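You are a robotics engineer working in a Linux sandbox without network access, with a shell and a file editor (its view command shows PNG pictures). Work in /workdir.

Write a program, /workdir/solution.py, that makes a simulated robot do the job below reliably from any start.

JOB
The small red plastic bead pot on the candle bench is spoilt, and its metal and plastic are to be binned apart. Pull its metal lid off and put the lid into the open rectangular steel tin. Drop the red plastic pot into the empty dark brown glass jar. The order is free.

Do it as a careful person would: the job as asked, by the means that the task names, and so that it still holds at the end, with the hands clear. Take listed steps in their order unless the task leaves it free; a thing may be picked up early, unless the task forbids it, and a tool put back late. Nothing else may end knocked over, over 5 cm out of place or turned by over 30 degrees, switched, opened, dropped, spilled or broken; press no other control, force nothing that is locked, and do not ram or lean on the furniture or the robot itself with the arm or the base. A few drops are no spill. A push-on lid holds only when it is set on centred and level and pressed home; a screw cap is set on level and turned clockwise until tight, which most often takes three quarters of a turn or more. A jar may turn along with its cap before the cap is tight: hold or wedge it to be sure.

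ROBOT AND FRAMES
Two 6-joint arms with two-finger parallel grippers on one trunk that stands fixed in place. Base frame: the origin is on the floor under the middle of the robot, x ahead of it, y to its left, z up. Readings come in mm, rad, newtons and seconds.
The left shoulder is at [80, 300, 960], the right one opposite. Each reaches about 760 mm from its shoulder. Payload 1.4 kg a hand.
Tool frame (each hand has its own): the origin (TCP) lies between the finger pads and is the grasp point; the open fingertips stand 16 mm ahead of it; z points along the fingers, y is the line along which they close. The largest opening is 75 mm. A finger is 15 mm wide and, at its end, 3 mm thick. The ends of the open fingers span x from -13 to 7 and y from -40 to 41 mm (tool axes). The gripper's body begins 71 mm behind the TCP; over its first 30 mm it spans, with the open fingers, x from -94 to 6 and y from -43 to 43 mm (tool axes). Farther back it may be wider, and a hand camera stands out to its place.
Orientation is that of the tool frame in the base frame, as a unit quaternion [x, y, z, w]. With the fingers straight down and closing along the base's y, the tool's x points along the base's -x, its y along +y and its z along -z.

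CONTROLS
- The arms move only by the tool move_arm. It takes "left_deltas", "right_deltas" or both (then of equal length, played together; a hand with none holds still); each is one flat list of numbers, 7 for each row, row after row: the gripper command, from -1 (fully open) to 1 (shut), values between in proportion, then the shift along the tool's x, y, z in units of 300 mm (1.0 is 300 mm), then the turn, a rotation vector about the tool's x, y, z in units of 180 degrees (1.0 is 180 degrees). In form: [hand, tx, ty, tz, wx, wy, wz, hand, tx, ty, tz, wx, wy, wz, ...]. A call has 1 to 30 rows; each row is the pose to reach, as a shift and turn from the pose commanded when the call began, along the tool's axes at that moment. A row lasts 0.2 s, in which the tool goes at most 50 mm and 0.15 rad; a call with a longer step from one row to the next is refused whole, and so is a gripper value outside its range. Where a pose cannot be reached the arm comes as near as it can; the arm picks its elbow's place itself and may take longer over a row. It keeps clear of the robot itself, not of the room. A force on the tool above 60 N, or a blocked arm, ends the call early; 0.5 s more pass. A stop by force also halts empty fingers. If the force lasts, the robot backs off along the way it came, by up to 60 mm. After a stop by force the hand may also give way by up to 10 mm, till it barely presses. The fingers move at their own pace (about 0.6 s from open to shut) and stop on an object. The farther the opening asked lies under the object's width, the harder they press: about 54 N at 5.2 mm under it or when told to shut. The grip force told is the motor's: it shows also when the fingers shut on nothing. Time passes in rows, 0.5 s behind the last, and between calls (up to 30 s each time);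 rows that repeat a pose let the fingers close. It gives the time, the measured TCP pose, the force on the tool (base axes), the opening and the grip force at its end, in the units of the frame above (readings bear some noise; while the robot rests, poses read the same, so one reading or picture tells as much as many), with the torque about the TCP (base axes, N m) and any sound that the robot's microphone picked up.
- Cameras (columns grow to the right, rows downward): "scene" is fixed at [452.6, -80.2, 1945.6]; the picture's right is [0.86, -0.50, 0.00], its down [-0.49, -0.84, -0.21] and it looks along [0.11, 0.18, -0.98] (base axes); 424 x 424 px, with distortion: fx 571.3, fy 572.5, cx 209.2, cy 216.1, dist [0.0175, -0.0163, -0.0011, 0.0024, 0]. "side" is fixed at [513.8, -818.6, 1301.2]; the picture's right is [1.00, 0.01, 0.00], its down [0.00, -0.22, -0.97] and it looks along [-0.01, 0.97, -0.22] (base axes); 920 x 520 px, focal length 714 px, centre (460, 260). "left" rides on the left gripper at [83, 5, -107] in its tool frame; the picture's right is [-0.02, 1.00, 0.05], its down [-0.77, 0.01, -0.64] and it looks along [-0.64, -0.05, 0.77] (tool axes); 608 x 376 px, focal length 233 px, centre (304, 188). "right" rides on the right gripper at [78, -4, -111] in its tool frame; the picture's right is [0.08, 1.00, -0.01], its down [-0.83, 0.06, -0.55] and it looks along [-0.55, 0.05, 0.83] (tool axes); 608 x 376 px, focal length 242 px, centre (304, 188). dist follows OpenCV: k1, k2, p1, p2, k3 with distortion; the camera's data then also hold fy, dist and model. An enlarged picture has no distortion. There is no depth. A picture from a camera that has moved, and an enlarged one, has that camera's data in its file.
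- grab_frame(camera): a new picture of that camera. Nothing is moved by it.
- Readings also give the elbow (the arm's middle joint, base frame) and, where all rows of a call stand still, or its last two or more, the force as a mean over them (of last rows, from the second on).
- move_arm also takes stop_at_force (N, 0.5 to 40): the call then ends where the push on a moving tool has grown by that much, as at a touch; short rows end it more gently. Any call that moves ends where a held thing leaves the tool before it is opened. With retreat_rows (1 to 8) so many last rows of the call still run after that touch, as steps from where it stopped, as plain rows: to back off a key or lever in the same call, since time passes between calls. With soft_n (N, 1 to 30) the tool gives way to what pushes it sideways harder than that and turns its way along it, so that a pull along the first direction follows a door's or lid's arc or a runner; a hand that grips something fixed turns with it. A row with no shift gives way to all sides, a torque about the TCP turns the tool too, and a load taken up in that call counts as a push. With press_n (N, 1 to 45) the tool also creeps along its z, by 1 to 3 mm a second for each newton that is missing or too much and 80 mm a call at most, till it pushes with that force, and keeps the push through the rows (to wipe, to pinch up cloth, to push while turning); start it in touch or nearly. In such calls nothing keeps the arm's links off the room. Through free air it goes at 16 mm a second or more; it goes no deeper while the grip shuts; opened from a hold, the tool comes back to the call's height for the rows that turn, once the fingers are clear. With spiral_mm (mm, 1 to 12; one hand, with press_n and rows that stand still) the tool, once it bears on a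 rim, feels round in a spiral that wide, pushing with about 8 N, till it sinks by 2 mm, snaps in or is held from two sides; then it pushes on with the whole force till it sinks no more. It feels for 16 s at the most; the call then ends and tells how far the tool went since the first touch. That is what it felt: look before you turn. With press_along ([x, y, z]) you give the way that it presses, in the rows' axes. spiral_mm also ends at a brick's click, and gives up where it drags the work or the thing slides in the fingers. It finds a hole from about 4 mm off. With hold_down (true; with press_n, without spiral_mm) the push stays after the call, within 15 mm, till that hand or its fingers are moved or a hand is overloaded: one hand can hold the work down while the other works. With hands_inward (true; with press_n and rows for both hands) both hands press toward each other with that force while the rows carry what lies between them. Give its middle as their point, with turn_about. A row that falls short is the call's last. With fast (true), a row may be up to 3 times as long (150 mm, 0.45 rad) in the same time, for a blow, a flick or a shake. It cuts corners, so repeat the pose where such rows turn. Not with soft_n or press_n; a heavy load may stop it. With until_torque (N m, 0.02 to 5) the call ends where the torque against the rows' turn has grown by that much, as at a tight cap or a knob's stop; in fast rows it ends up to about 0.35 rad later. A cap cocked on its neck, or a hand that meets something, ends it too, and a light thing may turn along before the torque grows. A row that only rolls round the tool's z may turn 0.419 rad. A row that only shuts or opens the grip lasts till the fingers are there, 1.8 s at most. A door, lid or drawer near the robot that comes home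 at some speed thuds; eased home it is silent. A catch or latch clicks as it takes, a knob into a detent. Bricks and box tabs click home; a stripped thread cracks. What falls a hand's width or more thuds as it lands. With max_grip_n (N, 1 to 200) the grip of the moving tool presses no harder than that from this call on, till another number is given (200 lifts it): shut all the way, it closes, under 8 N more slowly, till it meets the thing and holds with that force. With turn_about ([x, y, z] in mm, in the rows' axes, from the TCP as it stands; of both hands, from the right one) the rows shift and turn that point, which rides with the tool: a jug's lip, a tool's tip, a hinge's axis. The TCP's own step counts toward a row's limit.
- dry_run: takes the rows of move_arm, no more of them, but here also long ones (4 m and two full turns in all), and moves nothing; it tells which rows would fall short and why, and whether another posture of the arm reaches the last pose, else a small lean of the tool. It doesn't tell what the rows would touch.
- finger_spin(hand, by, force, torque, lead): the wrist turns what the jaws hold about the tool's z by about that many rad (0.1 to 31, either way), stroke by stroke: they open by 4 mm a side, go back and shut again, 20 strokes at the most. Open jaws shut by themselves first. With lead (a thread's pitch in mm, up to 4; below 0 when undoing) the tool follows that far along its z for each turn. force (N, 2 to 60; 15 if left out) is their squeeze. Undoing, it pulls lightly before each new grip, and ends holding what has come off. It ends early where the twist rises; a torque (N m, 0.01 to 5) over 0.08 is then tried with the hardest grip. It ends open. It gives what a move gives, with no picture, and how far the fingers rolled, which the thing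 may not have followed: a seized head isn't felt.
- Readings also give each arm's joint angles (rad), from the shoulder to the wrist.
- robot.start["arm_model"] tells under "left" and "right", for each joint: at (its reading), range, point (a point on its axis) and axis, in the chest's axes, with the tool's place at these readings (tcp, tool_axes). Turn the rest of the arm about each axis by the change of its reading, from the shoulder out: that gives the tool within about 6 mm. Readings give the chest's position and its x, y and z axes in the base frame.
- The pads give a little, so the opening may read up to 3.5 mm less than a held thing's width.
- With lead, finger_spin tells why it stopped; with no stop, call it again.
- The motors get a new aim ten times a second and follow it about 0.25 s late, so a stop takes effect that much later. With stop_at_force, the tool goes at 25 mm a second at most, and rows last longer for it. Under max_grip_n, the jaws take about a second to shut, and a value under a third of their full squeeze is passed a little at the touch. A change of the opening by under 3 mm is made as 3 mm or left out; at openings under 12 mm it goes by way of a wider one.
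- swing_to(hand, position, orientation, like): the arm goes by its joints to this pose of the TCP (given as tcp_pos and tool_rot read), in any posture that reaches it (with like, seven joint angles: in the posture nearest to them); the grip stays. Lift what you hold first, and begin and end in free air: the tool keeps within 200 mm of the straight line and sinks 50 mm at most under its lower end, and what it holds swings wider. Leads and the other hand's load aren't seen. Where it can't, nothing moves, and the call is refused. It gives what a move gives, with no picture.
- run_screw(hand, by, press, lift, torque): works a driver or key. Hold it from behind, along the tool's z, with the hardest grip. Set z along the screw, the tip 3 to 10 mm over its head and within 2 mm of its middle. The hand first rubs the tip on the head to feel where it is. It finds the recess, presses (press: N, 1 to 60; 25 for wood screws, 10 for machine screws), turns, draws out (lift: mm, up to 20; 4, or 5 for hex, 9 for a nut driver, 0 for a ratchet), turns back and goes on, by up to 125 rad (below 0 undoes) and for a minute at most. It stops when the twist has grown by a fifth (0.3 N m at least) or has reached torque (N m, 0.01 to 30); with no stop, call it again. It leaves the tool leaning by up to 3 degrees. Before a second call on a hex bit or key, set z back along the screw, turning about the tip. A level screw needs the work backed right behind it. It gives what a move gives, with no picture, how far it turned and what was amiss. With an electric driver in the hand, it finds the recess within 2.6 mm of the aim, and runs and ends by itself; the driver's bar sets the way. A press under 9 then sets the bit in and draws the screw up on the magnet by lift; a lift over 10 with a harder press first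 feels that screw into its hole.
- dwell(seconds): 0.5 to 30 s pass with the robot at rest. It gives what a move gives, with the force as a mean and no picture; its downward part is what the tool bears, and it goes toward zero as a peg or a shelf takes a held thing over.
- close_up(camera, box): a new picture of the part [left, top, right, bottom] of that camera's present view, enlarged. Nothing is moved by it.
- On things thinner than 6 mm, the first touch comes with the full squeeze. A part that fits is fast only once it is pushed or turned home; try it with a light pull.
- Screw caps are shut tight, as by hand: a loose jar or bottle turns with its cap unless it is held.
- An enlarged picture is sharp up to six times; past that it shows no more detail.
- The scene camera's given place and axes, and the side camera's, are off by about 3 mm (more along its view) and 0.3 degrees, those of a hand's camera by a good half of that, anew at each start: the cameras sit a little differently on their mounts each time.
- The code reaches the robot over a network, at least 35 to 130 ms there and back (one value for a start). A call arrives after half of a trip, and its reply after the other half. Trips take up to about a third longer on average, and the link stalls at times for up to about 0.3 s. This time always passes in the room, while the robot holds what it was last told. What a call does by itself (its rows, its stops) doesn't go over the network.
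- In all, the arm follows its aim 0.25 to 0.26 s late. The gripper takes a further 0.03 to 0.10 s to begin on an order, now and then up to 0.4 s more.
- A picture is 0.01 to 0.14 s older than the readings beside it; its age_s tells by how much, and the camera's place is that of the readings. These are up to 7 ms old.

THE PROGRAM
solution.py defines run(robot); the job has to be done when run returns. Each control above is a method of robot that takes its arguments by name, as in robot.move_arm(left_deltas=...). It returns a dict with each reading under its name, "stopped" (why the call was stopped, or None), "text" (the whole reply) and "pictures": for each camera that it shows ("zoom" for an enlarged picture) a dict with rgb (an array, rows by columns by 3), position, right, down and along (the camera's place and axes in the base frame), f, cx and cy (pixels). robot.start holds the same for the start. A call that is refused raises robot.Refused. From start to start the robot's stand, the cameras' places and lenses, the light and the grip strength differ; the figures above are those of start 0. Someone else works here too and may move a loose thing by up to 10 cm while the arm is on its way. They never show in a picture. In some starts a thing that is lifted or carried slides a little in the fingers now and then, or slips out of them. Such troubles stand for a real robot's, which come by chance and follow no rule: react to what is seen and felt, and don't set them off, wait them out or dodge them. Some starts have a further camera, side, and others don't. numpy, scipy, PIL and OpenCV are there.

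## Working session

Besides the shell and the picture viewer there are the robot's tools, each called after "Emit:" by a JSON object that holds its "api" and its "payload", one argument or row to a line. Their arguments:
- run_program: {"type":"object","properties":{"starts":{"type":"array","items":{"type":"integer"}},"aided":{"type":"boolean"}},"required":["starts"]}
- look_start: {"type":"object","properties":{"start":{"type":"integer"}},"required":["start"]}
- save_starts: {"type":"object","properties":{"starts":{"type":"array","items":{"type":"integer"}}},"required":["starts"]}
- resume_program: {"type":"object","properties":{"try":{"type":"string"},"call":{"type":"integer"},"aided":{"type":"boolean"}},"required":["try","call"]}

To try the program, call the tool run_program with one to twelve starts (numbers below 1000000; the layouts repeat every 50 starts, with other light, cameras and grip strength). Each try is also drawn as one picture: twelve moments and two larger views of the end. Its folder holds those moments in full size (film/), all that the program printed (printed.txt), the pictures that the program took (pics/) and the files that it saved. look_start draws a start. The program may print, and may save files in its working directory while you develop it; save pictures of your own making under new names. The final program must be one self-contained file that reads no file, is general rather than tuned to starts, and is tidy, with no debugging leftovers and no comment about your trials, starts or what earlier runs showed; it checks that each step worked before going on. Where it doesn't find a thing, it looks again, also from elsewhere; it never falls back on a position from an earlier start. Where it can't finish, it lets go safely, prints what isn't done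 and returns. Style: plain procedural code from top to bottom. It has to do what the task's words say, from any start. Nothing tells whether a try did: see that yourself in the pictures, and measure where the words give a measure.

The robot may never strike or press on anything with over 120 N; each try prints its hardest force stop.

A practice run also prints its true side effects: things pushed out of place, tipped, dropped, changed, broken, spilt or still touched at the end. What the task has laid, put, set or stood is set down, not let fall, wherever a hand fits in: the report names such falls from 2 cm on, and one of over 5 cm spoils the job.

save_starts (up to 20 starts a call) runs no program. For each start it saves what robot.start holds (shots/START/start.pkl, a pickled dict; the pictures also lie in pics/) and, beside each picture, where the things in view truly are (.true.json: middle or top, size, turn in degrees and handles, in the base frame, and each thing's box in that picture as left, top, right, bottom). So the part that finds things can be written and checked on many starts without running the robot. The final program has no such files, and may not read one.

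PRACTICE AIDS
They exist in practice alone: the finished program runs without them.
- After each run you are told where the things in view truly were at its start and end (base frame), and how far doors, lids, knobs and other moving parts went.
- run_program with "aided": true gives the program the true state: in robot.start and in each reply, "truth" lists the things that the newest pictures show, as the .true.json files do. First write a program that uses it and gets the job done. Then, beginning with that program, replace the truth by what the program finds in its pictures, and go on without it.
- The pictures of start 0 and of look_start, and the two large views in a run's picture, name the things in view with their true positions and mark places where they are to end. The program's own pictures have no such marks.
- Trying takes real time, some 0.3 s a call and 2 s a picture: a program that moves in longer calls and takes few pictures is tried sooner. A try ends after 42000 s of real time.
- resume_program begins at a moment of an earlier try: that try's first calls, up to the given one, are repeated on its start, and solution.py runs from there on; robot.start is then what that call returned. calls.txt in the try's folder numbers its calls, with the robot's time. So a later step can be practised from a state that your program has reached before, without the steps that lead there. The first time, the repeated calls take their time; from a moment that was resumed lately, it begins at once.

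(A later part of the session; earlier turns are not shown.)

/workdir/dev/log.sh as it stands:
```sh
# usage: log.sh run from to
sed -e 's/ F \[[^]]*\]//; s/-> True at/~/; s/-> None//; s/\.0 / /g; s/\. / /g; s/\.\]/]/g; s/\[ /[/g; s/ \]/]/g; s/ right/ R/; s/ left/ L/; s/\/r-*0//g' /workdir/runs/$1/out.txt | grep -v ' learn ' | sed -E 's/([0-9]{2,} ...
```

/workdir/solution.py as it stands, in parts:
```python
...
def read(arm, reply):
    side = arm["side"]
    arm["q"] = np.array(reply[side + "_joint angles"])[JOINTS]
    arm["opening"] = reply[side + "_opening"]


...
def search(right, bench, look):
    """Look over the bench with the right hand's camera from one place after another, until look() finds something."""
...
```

```bash
cd /workdir && cat src/*.py > solution.py && cat >> solution.py <<'E'

def run(robot):
    np.set_printoptions(precision=1,suppress=True)
    def say(n,r):
        T={t['name']:t for t in robot.grab_frame(camera='scene').get('truth',[])+robot.grab_frame(camera='right').get('truth',[])}
        print(n,np.array(r['right_tcp_pos']),r['right_opening'],r['right_grasp_force'],r['right_ft_force'],[(T[k]['centre'],T[k]['tilt']) for k in('wax mould','bead pot lid') if k in T])
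    say('start',robot.start)
    for w in(51,56,0):
        say(w,robot.move_arm(right_deltas=[1-2*w/75,0,0,0,0,0,0]*2))
E
sh dev/log.sh 030_start30242 | grep -A12 "face_tin R {} 90" | cut -c1-125 | tail -10; python - <<'E'
import glob,re,numpy as np
A=[]
for o in sorted(glob.glob('/workdir/runs/01[7-9]_*/out.txt')+glob.glob('/workdir/runs/0[23]*/out.txt')):
    s=open(o).read()
    m=re.search(r'move right \[.*\] h\S+/t(\d+)/\S+ (\S+) -> True at \[(.*?)\].*\n.*lid-tin \[(.*)\]\n.*grip right 51.*open (\S+)',s)
    if m: A.append((int(m[1]),float(m[2]),float(m[3].split()[2]),float(m[4].split()[2]),float(m[5])))
print(' '.join('%d/%.0f/%.0f/%.0f/%.0f'%a for a in sorted(A)))
E
```

```text
98 t81 face_tin R {} 30 55 -> True 
99 t84 move R [623 -311 971] h-22/t37 13.50 ~ [-0.2 1.1 1.3] h-23/t37 open 44.5
100 t86 move R [623 -311 954] h-22/t35 9.25 ~ [0.2 -0.7 -2] h-22/t35 open 44.5
101 t87 move R [623 -311 944] h-22/t35 6.75 ~ [-1.1 -0.1 -5.8] h-22/t34 open 44.5
   pot-jar [ 1  -3 -13] lid-tin [-13   3  -1]
102 t88 grip R 51  at [622 -311 939] h-22/t34 open 51 pot [22 287 -2.8] lid [9.3 -2.4 28]
103 t90 grip R 0  at [623 -311 939] h-22/t34 open 0 pot [23 287 -2.8] lid [9.8 -2.6 28]
104 t92 move R [623 -311 1002] h-22/t40 12 ~ [0.8 -0.6 11] h-22/t41 open 0.0
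105 t94 move R [568 -288 1039] h-22/t50 25 ~ [-2.5 0.4 -10] h-22/t49 open 0.0
107 t94 close_fit R {}  [644 -320 950] 18 [-27 -24 -21 -18 -15 63 66 69 72 75] -> ([642 -319 951 0.7 1.4 -21], 0.93) 
35/5/-6/-6/45 35/5/-6/-2/47 35/5/-4/1/48 35/5/-2/5/50 35/5/-2/-4/48 35/5/-2/2/50 35/5/-1/-1/51 35/5/-1/0/51 35/5/-0/-4/48 35/5/-0/-1/51 35/5/-0/0/51 35/5/1/3/51 35/5/7/10/51 35/5/7/13/51 35/7/-6/6/51 35/7/-6/-1/52 35/7/-6/3/51 37/5/-3/-7/45 37/5/2/2/50 37/5/4/1/51 39/5/1/5/51 39/5/3/5/51 39/7/-6/5/51 39/7/-5/0/50 39/7/-5/2/50 43/5/-4/2/51 43/5/-4/4/51 43/5/-1/7/50 43/5/4/5/51 45/5/-3/-2/50 45/5/-1/4/51 45/7/-8/1/51 47/5/4/15/51 51/5/-3/3/51 53/5/0/6/51 59/5/8/21/50
```

Emit:
{"api": "resume_program", "payload": {
  "try": "029_start30242",
  "call": 88,
  "aided": true
}}

```text
start 30242: the program ran to its end; ended at 95 s after 11 calls; force stops 0; side effects: bead jar/cap is still touched; mould is still touched; picture: runs/031_start30242/film.png
truly, at the start (base frame, mm): pot of beads middle [510.0, -192.0, 924.0], turned -11.0 degrees; empty candle jar middle [711.0, -35.0, 943.0], turned -17.0 degrees; bead pot lid middle [510.0, -192.0, 949.0], turned -11.0 degrees; wax mould middle [641.0, -322.0, 929.0], turned -22.0 degrees; wax block middle [569.0, 73.0, 926.0], turned -134.0 degrees; grimy ring middle [639.0, -455.0, 907.0], turned 7.0 degrees; wax blocks drawer middle [641.0, -151.0, 688.0], slid to 0.0 (shut 0.0, open 400.0); wicks drawer middle [675.0, 384.0, 688.0], slid to 0.0 (shut 0.0, open 400.0); wax melter tap middle [747.0, 346.0, 1088.0], turned to 0.0 degrees (shut 0.0, open 90.0); wax melter temperature dial middle [795.0, 312.0, 994.0], turned to 0.0 degrees (shut 0.0, open 180.0); ultrasonic cleaner start key middle [746.0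, -567.0, 936.0], slid to -0.0 (shut 0.0, open 2.0)
truly, at the end (base frame, mm): pot of beads middle [515.0, -182.0, 924.0], turned -8.0 degrees; empty candle jar middle [711.0, -35.0, 943.0], turned -17.0 degrees; bead pot lid middle [638.0, -324.0, 921.0], turned -86.0 degrees; wax mould middle [640.0, -325.0, 929.0], turned -21.0 degrees; grimy ring middle [639.0, -455.0, 907.0], turned 7.0 degrees; ultrasonic cleaner start key middle [746.0, -567.0, 936.0], slid to -0.0 (shut 0.0, open 2.0); ultrasonic cleaner middle [829.0, -532.0, 940.0], turned -94.0 degrees; wax blocks drawer middle [641.0, -151.0, 688.0], slid to 0.0 (shut 0.0, open 400.0); wax block middle [569.0, 73.0, 926.0], turned -134.0 degrees; wax melter tap middle [747.0, 346.0, 1088.0], turned to 0.0 degrees (shut 0.0, open 90.0); wax melter temperature dial middle [795.0, 312.0, 994.0], turned to 0.0 degrees (shut 0.0, open 180.0); wicks drawer middle [675.0, 384.0, 688.0], slid to 0.0 (shut 0.0, open 400.0); ultrasonic cleaner cord middle [995.0, -537.0, 929.0]; wax melter middle [838.0, 369.0, 1039.0], turned -94.0 degrees
truly, parts that move: wax blocks drawer slides from 0 (shut) to 400 (open) mm: 0 at the start, 0 to 0 on the way, 0 at the end; wicks drawer slides from 0 (shut) to 400 (open) mm: 0 at the start, 0 to 0 on the way, 0 at the end; wax melter tap turns from 0 (shut) to 90 (open) degrees: 0 at the start, 0 to 0 on the way, 0 at the end; wax melter temperature dial turns from 0 (shut) to 180 (open) degrees: 0 at the start, 0 to 0 on the way, 0 at the end; ultrasonic cleaner start key slides from 0 (shut) to 2 (open) mm: -0 at the start, -0 to -0 on the way, -0 at the end; scent oils drawer slides from 0 (shut) to 400 (open) mm: 0 at the start, 0 to 0 on the way, 0 at the end
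start [ 627.8 -321.   929. ] 44.3 30.3 [-12.3, 0.8, -2.0] [([639.0, -325.0, 929.0], 0), ([637.0, -323.0, 921.0], 1)]
51 [ 628.4 -321.6  929.5] 44.3 0.0 [-4.4, -0.5, 2.6] [([640.0, -325.0, 929.0], 0), ([637.0, -324.0, 921.0], 1)]
56 [ 628.6 -321.5  929.4] 44.5 0.0 [2.0, 2.0, 6.2] [([640.0, -325.0, 929.0], 0), ([638.0, -324.0, 921.0], 1)]
0 [ 628.5 -321.6  929.3] 44.3 33.0 [3.9, 0.3, 4.5] [([640.0, -325.0, 929.0], 0), ([637.0, -324.0, 921.0], 1)]
```

```bash
cd /workdir && cat src/*.py > solution.py && wc -l src/*.py && cat src/e_job.py
```

```text
  242 src/a_base.py
  140 src/b_pic.py
  114 src/c_scene.py
  228 src/d_hands.py
  487 src/e_job.py
 1211 total
# ---------------------------------------------------------------- handling

def hang(tilt):
    """How far the hand's camera hangs under the TCP."""
    return 110 * np.sin(np.radians(tilt)) - 100 * np.cos(np.radians(tilt))


def tilt_of(R):
    return np.degrees(np.arccos(np.clip(-R[2, 2], -1, 1)))


def outward(arm, p):
    """The heading from the arm's shoulder to a place."""
    return heading_of(p - arm["point"][0])


def reaches(arm, p, R):
    return solve(arm, p, R)[1] < 1


def least_tilt(arm, p, heading, tilt):
    """The least tilt, from the given one up, at which the arm reaches a place."""
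    while tilt < 90 and not reaches(arm, p, tool_axes(heading, tilt)):
        tilt += 2
    return tilt


def go(arm, p, heading, tilt, pace=25):
    return move(arm, p, tool_axes(heading, least_tilt(arm, p, heading, tilt)), pace)


def rise(arm, bench, above):
    """Lift the tool straight up until it is so far above the bench, also if it loses its load on the way."""
    for _ in range(2):
        p, R = true_pose(arm)
        if p[2] < bench["height"] + above - 10:
            go(arm, np.r_[p[:2], bench["height"] + above], heading_of(R[:, 1]) - 90, tilt_of(R), 12)


def descend(arm, p, heading, tilt, stages):
    """Come down on a place by way of these heights above it. False as soon as something holds the hand up."""
    for above in stages:
        if above == stages[0] or true_pose(arm)[0][2] > p[2] + above + 2:
            if not go(arm, p + above * UP, heading, tilt, 5 + above / 4) or true_pose(arm)[0][2] > p[2] + above + 12:
                return False
    return True


def park(arm, bench):
    rise(arm, bench, 115)
    go(arm, place(bench, -50, 1.1 * arm["point"][0, 1], 120), 0, 35)


def holds(arm):
    return arm["width"] == 0 and arm["opening"] > 6


def take(arm, middle):
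    """Shut the fingers on a thing and note how it sits in them. True if they hold something of its width."""
    p, R = true_pose(arm)
    arm["load"], arm["load tilt"] = (middle - p) @ R * [1, 0, 1], tilt_of(R)
    grip(arm, 0, max_grip_n=GRIP_FORCE)
    return 35 < arm["opening"] < 52


def pick_pose(arm, bench, middle, twist=0):
    """The tool's place, heading and tilt for taking a thing off the bench, or None if it is out of reach."""
    at_edge = inset(bench, middle) < EDGE_ZONE
    heading = outward(arm, middle) + twist
    if at_edge:
        heading = np.clip(heading, bench["heading"] - 30, bench["heading"] + 30)
    p = middle - 5 * level(heading) + 8 * UP
    tilt = least_tilt(arm, p, heading, LID_TILT)
    return (p, heading, tilt) if tilt < 90 and (at_edge or hang(tilt) < p[2] - bench["height"]) else None


def pick_up(arm, bench, middle, twist, look):
    """Take a loose part off the bench, after a closer look at it. True if the hand then holds it."""
    heading = outward(arm, middle)
    arm["width"] = OPEN
    middle = look(arm, middle) if go(arm, middle - 100 * level(heading) + 100 * UP, heading, 40) else None
    pose = None if middle is None else pick_pose(arm, bench, middle, twist)
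    if pose is None:
        return False
    arm["width"] = 68
    if descend(arm, *pose, (85, 45, 30, 15, 0)) and not take(arm, middle):
        grip(arm, 68)
    rise(arm, bench, 100)
    return holds(arm)


def set_down(arm, bench, goal):
    """Set what the hand holds on the bench near its edge, with its middle at goal, and let go."""
    heading = np.clip(outward(arm, goal), bench["heading"] - 27, bench["heading"] + 27)
    p = goal - tool_axes(heading, arm["load tilt"]) @ arm["load"]
    for above, pace in ((max(true_pose(arm)[0][2] - p[2], 20), 20), (12, 10), (-3, 4)):
        if holds(arm):
            go(arm, p + above * UP, heading, arm["load tilt"], pace)
    grip(arm, OPEN)
    park(arm, bench)


def search(right, bench, look):
    """Look over the bench with the right hand's camera from one place after another, until look() finds something."""
    rise(right, bench, 110)
    for behind, y, above, heading in LOOKOUTS:
        go(right, place(bench, behind, y, above), bench["heading"] + heading, 42)
        found = look()
        if found is not None:
            return found
    return None


# ---------------------------------------------------------------- getting the lid off

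def check_pot(arm, middle, spread):
    """Look at the lidded pot and learn the arm's errors from it. False if it isn't within spread of its place."""
    seen = see_pot(arm, middle, spread)
    if seen is None or np.linalg.norm(seen[:3] - middle) > spread:
        return False
    learn(arm, seen, middle)
    return True


def approach(right, middle, heading):
    go(right, middle - 140 * level(heading) + 85 * UP, heading, 40)


def face_pot(right, bench):
    """Find the lidded pot with the scene camera and the right hand's at once, or else with the hand's alone.

    Gives its middle or None.
    """
    robot = right["robot"]
    for heading in (35, 20, 50):
        top = find_lid(robot, bench, bench["height"] + POT_HEIGHT + LID_HEIGHT)
        if top is not None:
            middle = top - (POT_HEIGHT / 2 + LID_HEIGHT) * UP
            approach(right, middle, heading)
            unmoved = see_ring(robot, top, LID_TOP_RADIUS, 4, detail, 0.55, wall=LID_HEIGHT) is not None
            if unmoved and check_pot(right, middle, 55):
                return middle
        park(right, bench)
    guess = search(right, bench, lambda: see_red_patch(hand_view(right), bench))
    if guess is None:
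        return None
    approach(right, guess, outward(right, guess) + 10)
    seen = see_pot(right, guess, 55)
    if seen is None:
        return None
    middle = np.r_[seen[:2], bench["height"] + POT_HEIGHT / 2]
    learn(right, seen, middle)
    return middle


def measure_height(right, bench, middle):
    """Correct the bench's height from the right hand's view of the pot, whose seeming lean tells the arm's sag."""
    unlearned = {"error": np.zeros(9), "doubt": ARM_DOUBT}
    seen = see_pot({**right, **unlearned}, middle, 75)
    if seen is None:
        return
    height = seen[2] - POT_HEIGHT / 2 + SAG_LEVER * axis_of(seen) @ level(outward(right, middle) + 10)
    scene = right["robot"].start["pictures"]["scene"]
    bench["edge"] += inset(bench, in_line(scene, place(bench, 0, 0, 0), height))
    bench["jar"], bench["height"] = in_line(scene, bench["jar"], height + JAR_HEIGHT), height
    right.update(unlearned)
    learn(right, seen, in_line(scene, middle, height + POT_HEIGHT / 2))


def grip_lid(right, middle, heading):
    """Close the right hand on the lid of the standing pot, looking again as it comes nearer."""
    R = tool_axes(heading, least_tilt(right, middle + 70 * UP, heading, LID_TILT))
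    lid = middle + (POT_HEIGHT + LID_HEIGHT) / 2 * UP
    grasp = lid - R @ LID_IN_HAND
    for offset, within in ((45 * UP - 25 * level(heading), 5), (22 * UP, 3), (0 * UP, 2)):
        if not (settle(right, grasp + offset, R, within, 5 * within) and check_pot(right, middle, 18)):
            return False
    off = abs((true_pose(right)[0] - grasp) @ R) > [2.5, 5, 2]
    return (not off.any() or settle(right, grasp, R, 2)) and take(right, lid)


def grip_pot(left, middle, heading):
    """Close the left hand low on the pot. The hand lies level, with its camera in front of the bench."""
    R = tool_axes(heading, POT_TILT)
    grasp = middle - R @ POT_IN_HAND
    ahead = level(heading)
    left["width"] = 66
    for back, above, tilt, spread in ((262, 38, 70 - left["blind"], 75), (218, 13, 75 - left["blind"], 18)):
        p = middle - back * ahead + above * UP - tool_axes(heading, tilt) @ (left["camera"][0] * [1, 0, 1])
        if not (go(left, p, heading, tilt) and check_pot(left, middle, spread)):
            return False
    if not (move(left, grasp - 65 * ahead + 14 * UP, R, 12) and move(left, grasp - 25 * ahead + 5 * UP, R, 10)):
        return False
    return settle(left, grasp, R, 2.5, 8) and take(left, middle)


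def pull(left, right, bench):
    """Pull the hands apart with a growing force until something gives. True if each then holds its part."""
    ramps = []
    for arm, sign in ((left, -1), (right, 1)):
        per_newton = sign * kinematics(arm, arm["q"])[2][2] / 1000 / STIFFNESS
        ramps.append((arm, [arm["aim"] + force * per_newton for force in range(35)]))
    gap = true_pose(right)[0][2] - true_pose(left)[0][2]
    for force in range(2, 35, 2):
        whole = play([(arm, aims[force - 1:force + 1]) for arm, aims in ramps])
        parted = true_pose(right)[0][2] - true_pose(left)[0][2] > gap + 18
        if parted or not (whole and holds(left) and holds(right)):
            break
    if whole:
        play([(arm, aims[force - 2::-2]) for arm, aims in (ramps[:1] if parted else ramps)])
    if parted:
        rise(right, bench, 110)
    return true_pose(right)[0][2] - true_pose(left)[0][2] > gap + 32 and holds(left) and holds(right)


def take_apart(left, right, bench):
    """One try at getting the lid into the right hand and the pot into the left.

    The left hand can take the pot only near the bench's edge, so a pot that stands elsewhere is first brought there.
    """
    middle = face_pot(right, bench)
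    if middle is None:
        return False
    heading = bench["heading"] - 27
    handy = inset(bench, middle) < EDGE_ZONE and abs(middle[1] - bench["station"][1]) < 35
    if handy and grip_lid(right, middle, heading + 85):
        rest = true_pose(right)
        if grip_pot(left, middle, heading) and pull(left, right, bench):
            return True
        grip(left, 66)
        move(left, true_pose(left)[0] - 70 * level(heading) + 10 * UP, pace=12)
        park(left, bench)
        if holds(right):
            move(right, *rest, 8)
    elif not handy and grip_lid(right, middle, outward(right, middle) + 10):
        rise(right, bench, 115)
        set_down(right, bench, bench["station"] + (POT_HEIGHT + LID_HEIGHT / 2) * UP)
        return False
    grip(right, OPEN)
    park(right, bench)
    return False


# ---------------------------------------------------------------- the pot into the jar

def jar_by_hand(left, bench):
    """Look for the jar with the left hand's camera alone. Gives the middle of its mouth if the hand is facing it."""
    guess = bench["jar"]
    for near in [guess, *ring(guess, 70, 6)[0]]:
        seen = see_jar(left, near, 40)
        if seen is not None:
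            bench["jar"] = seen[:3]
            return seen[:3] if np.linalg.norm(seen[:3] - guess) < 40 else None
    return None


def face_jar(left, right, bench):
    """Bring the pot beside the jar, with both hands' cameras looking at it. Gives the middle of its mouth or None."""
    robot, height = left["robot"], bench["height"] + JAR_HEIGHT
    mouth = find_jar(robot, height)
    guess = bench["jar"] = bench["jar"] if mouth is None else mouth
    aside = place(bench, 70, bench["station"][1] - 170, 100)
    heading = outward(left, guess) - 8
    beside = guess - 90 * level(heading) + 90 * level(heading - 90) + 45 * UP
    go(right, aside, heading_of(guess - aside) - 38, LID_TILT)
    rise(left, bench, 115)
    if not (holds(left) and go(left, beside, heading, 60)):
        return None
    mouth = find_jar(robot, height)
    if mouth is None:
        return jar_by_hand(left, bench)
    seen = see_jar(left, mouth, 40) if np.linalg.norm(mouth - guess) < 20 else None
    if seen is None:
        return None
    learn(left, seen, mouth, 0.02)
    return mouth


def drop_pot(left, right, bench, mouth):
    """Centre the held pot over the jar's mouth and let it go, if the right hand's camera shows the jar unmoved."""
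    jar = see_jar(right, mouth, 54, 0.3)
    belly = (mouth if jar is None else jar[:3]) - 0.6 * JAR_HEIGHT * UP
    before = watch(right, belly)
    heading = outward(left, mouth)
    upright = left["load tilt"] > POT_TILT - 5 and see_load(left)
    for tilt in range(max(50, round(left["load tilt"]) - 19), 92, 2):
        R = tool_axes(heading, tilt)
        over = np.r_[mouth[:2], bench["height"] + JAR_HEIGHT + 50] - R @ left["load"]
        over[2] = max(over[2], bench["height"] + hang(tilt) + 58)
        if reaches(left, over + 5 * level(heading), R):
            break
    for _ in range(4):
        settle(left, over, R, 2.5, 20)
        if not holds(left):
            return
        upright = upright and see_load(left)
        p, axes = true_pose(left)
        middle = p + axes @ left["load"]
        top = middle + POT_HEIGHT / 2 * axes @ tool_axes(0, left["load tilt"])[2]
        seen = see_ring(left["robot"], top, POT_RADIUS - 0.7, 14, redness, 0.4) if upright else None
        miss = (middle - mouth + (0 if seen is None else seen - top)) * [1, 1, 0]
        if np.linalg.norm(miss) < 4:
            break
        over = np.r_[(p - miss)[:2], over[2]]
    if np.linalg.norm(miss) < 12 and watch(right, belly) @ before > 0.7:
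        grip(left, 62)


def pot_on_sight_line(arm, bench, guess):
    """The point nearest to a guess on the line along which a hand's camera sees the bare pot, or None."""
    view = hand_view(arm)
    seen = see_red_patch(view, bench)
    if seen is None:
        return None
    line = unit(seen - view["position"])
    middle = view["position"] + line * ((guess - view["position"]) @ line)
    return middle if np.linalg.norm(middle - guess) < 25 else None


def fetch_pot(left, right, bench, twist):
    """Take the bare pot off the bench with the left hand, or have the right one bring it within its reach.

    False if it is nowhere to be seen or out of both hands' reach.
    """
    robot = left["robot"]
    park(right, bench)
    middle = see_red_patch(picture(robot, "scene"), bench)
    if middle is None:
        middle = search(right, bench, lambda: see_red_patch(hand_view(right), bench))
        park(right, bench)
    able = [] if middle is None else [arm for arm in (left, right) if pick_pose(arm, bench, middle, twist)]
    if able and pick_up(able[0], bench, middle, twist, lambda arm, guess: pot_on_sight_line(arm, bench, guess)):
        if holds(right):
            set_down(right, bench, bench["station"] + POT_RADIUS * UP)
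    return bool(able)


def bin_pot(left, right, bench):
    """Get the pot into the jar. If it is lost while the right hand holds the lid, it is left for later."""
    for twist in TWISTS:
        if not holds(left) and (holds(right) or not fetch_pot(left, right, bench, twist)):
            break
        if holds(left):
            mouth = face_jar(left, right, bench)
            if mouth is not None and holds(left):
                drop_pot(left, right, bench, mouth)
            back = place(bench, 60, true_pose(left)[0][1] + 40, 135)
            go(left, back, outward(left, back), 62)
        if not holds(left):
            park(left, bench)
            if pot_in_jar(left["robot"], bench):
                return True
    if holds(left):
        set_down(left, bench, bench["station"] + POT_HEIGHT / 2 * UP)
    return pot_in_jar(left["robot"], bench)


# ---------------------------------------------------------------- the lid into the tin

def find_tin(right, bench):
    return search(right, bench, lambda: see_tin(right, place(bench, 190, -250, TIN_HEIGHT), 280))


def find_loose_lid(right, bench):
    """The middle of the lid if it lies on the bench, or None."""
    right["width"] = OPEN
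    park(right, bench)
    top = find_lid(right["robot"], bench, bench["height"] + LID_HEIGHT)
    if top is not None:
        return top - LID_HEIGHT / 2 * UP
    return search(right, bench, lambda: see_lid(right, place(bench, 130, -220, LID_HEIGHT / 2), 300))


def lid_from_near(right, guess):
    middle = see_lid(right, guess, 110)
    return guess if middle is None else middle


def tin_pose(right, tin):
    """The lowest place in the tin at which the fingers can still open, with the hand's heading and tilt."""
    quarters = round((outward(right, tin[:3]) - tin[5]) / 90)
    heading, half = tin[5] + 90 * quarters, TIN_HALF[quarters % 2]
    for tilt in range(LID_TILT, 70, 2):
        sin, cos = np.sin(np.radians(tilt)), np.cos(np.radians(tilt))
        depth = min(21 * cos - 9.6 * sin, TIN_HEIGHT - hang(tilt) - 8)
        behind = max((depth * sin + 10) / cos, 18)
        for along in ((behind - 30) / 2, behind + 9 - half):
            p = tin[:3] + along * level(heading) - depth * UP
            if reaches(right, p, tool_axes(heading, tilt)):
                return p, heading, tilt
    return p, heading, tilt


def face_tin(right, bench, back, above):
    """Look at the tin from so far short of it and above it, and note where it is. False if it isn't there."""
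    p, heading, tilt = tin_pose(right, bench["tin"])
    tilt = max(tilt, 50)
    go(right, np.r_[p[:2], bench["tin"][2] + above + hang(tilt) / 2] - back * level(heading), heading, tilt)
    bench["tin"] = see_tin(right, bench["tin"][:3], 45)
    return bench["tin"] is not None


def put_lid(right, bench):
    """Lower the held lid into the tin and let it go. True if it left the fingers and the tin is still there."""
    if not (face_tin(right, bench, 90, 80) and face_tin(right, bench, 30, 55) and holds(right)):
        return False
    tin = bench["tin"]
    p, heading, tilt = tin_pose(right, tin)
    inside = descend(right, p, heading, tilt, (34, 17, 7, 0)) and np.linalg.norm(true_pose(right)[0] - p) < 10
    for above in (4, 8, 12, 16) if inside else ():
        grip(right, 51)
        grip(right, 0)
        if not holds(right):
            break
        go(right, p + above * UP, heading, tilt, 5)
    rise(right, bench, 100)
    if not inside or holds(right):
        return False
    if not face_tin(right, bench, 60, 80):
        bench["tin"] = find_tin(right, bench)
    return bench["tin"] is not None and np.linalg.norm(bench["tin"][:2] - tin[:2]) < 30


def bin_lid(right, bench):
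    """Get the lid into the tin, picking it up again if it is lost on the way."""
    for twist in TWISTS:
        if not holds(right):
            middle = find_loose_lid(right, bench)
            if middle is None:
                break
            if bench["tin"] is not None and np.linalg.norm((middle - bench["tin"][:3])[:2]) < 40:
                return True
            pick_up(right, bench, middle, twist, lid_from_near)
        if holds(right) and bench["tin"] is None:
            bench["tin"] = find_tin(right, bench)
        if holds(right) and bench["tin"] is not None and put_lid(right, bench):
            return True
    if holds(right):
        set_down(right, bench, place(bench, 45, bench["station"][1] - 90, LID_HEIGHT))
    return False


# ---------------------------------------------------------------- the job

def run(robot):
    left, right = make_arm(robot, "left"), make_arm(robot, "right")
    bench = find_bench(robot, True)
    for arm in (left, right):
        find_mount(arm)
        move(arm, true_pose(arm)[0] + [-10, 0, 105])
        anchor(arm)
    for outwards, lid_needed in ((0, True), (70, True), (70, False)):
        if bench is None:
            move(left, true_pose(left)[0] + [-outwards / 2, outwards, 0])
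            move(right, true_pose(right)[0] + [-outwards / 2, -outwards, 0])
            bench = find_bench(robot, lid_needed)
    if bench is None:
        print("Not done: the jar was not found, so nothing is binned.")
        return
    middle = face_pot(right, bench)
    if middle is None:
        print("Not done: the pot was not found, so nothing is binned.")
        return

    measure_height(right, bench, middle)
    bench["station"] = place(bench, 52, np.clip(middle[1], *SHARED_REACH), 0)
    bench["tin"] = find_tin(right, bench)
    for _ in range(6):
        if take_apart(left, right, bench):
            break
        if see_red_patch(picture(robot, "scene"), bench) is not None and find_loose_lid(right, bench) is not None:
            break
    else:
        park(right, bench)
        print("Not done: the lid is not off the pot, and neither is binned.")
        return

    pot_binned = bin_pot(left, right, bench)
    lid_binned = bin_lid(right, bench)
    pot_binned = pot_binned or bin_pot(left, right, bench)
    park(right, bench)
    if not pot_binned:
        print("Not done: the pot was not seen in the jar.")
    if not lid_binned:
        print("Not done: the lid is not known to be in the tin.")
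    if pot_binned and lid_binned:
        print("Done: the lid is in the tin and the pot is in the jar.")
```

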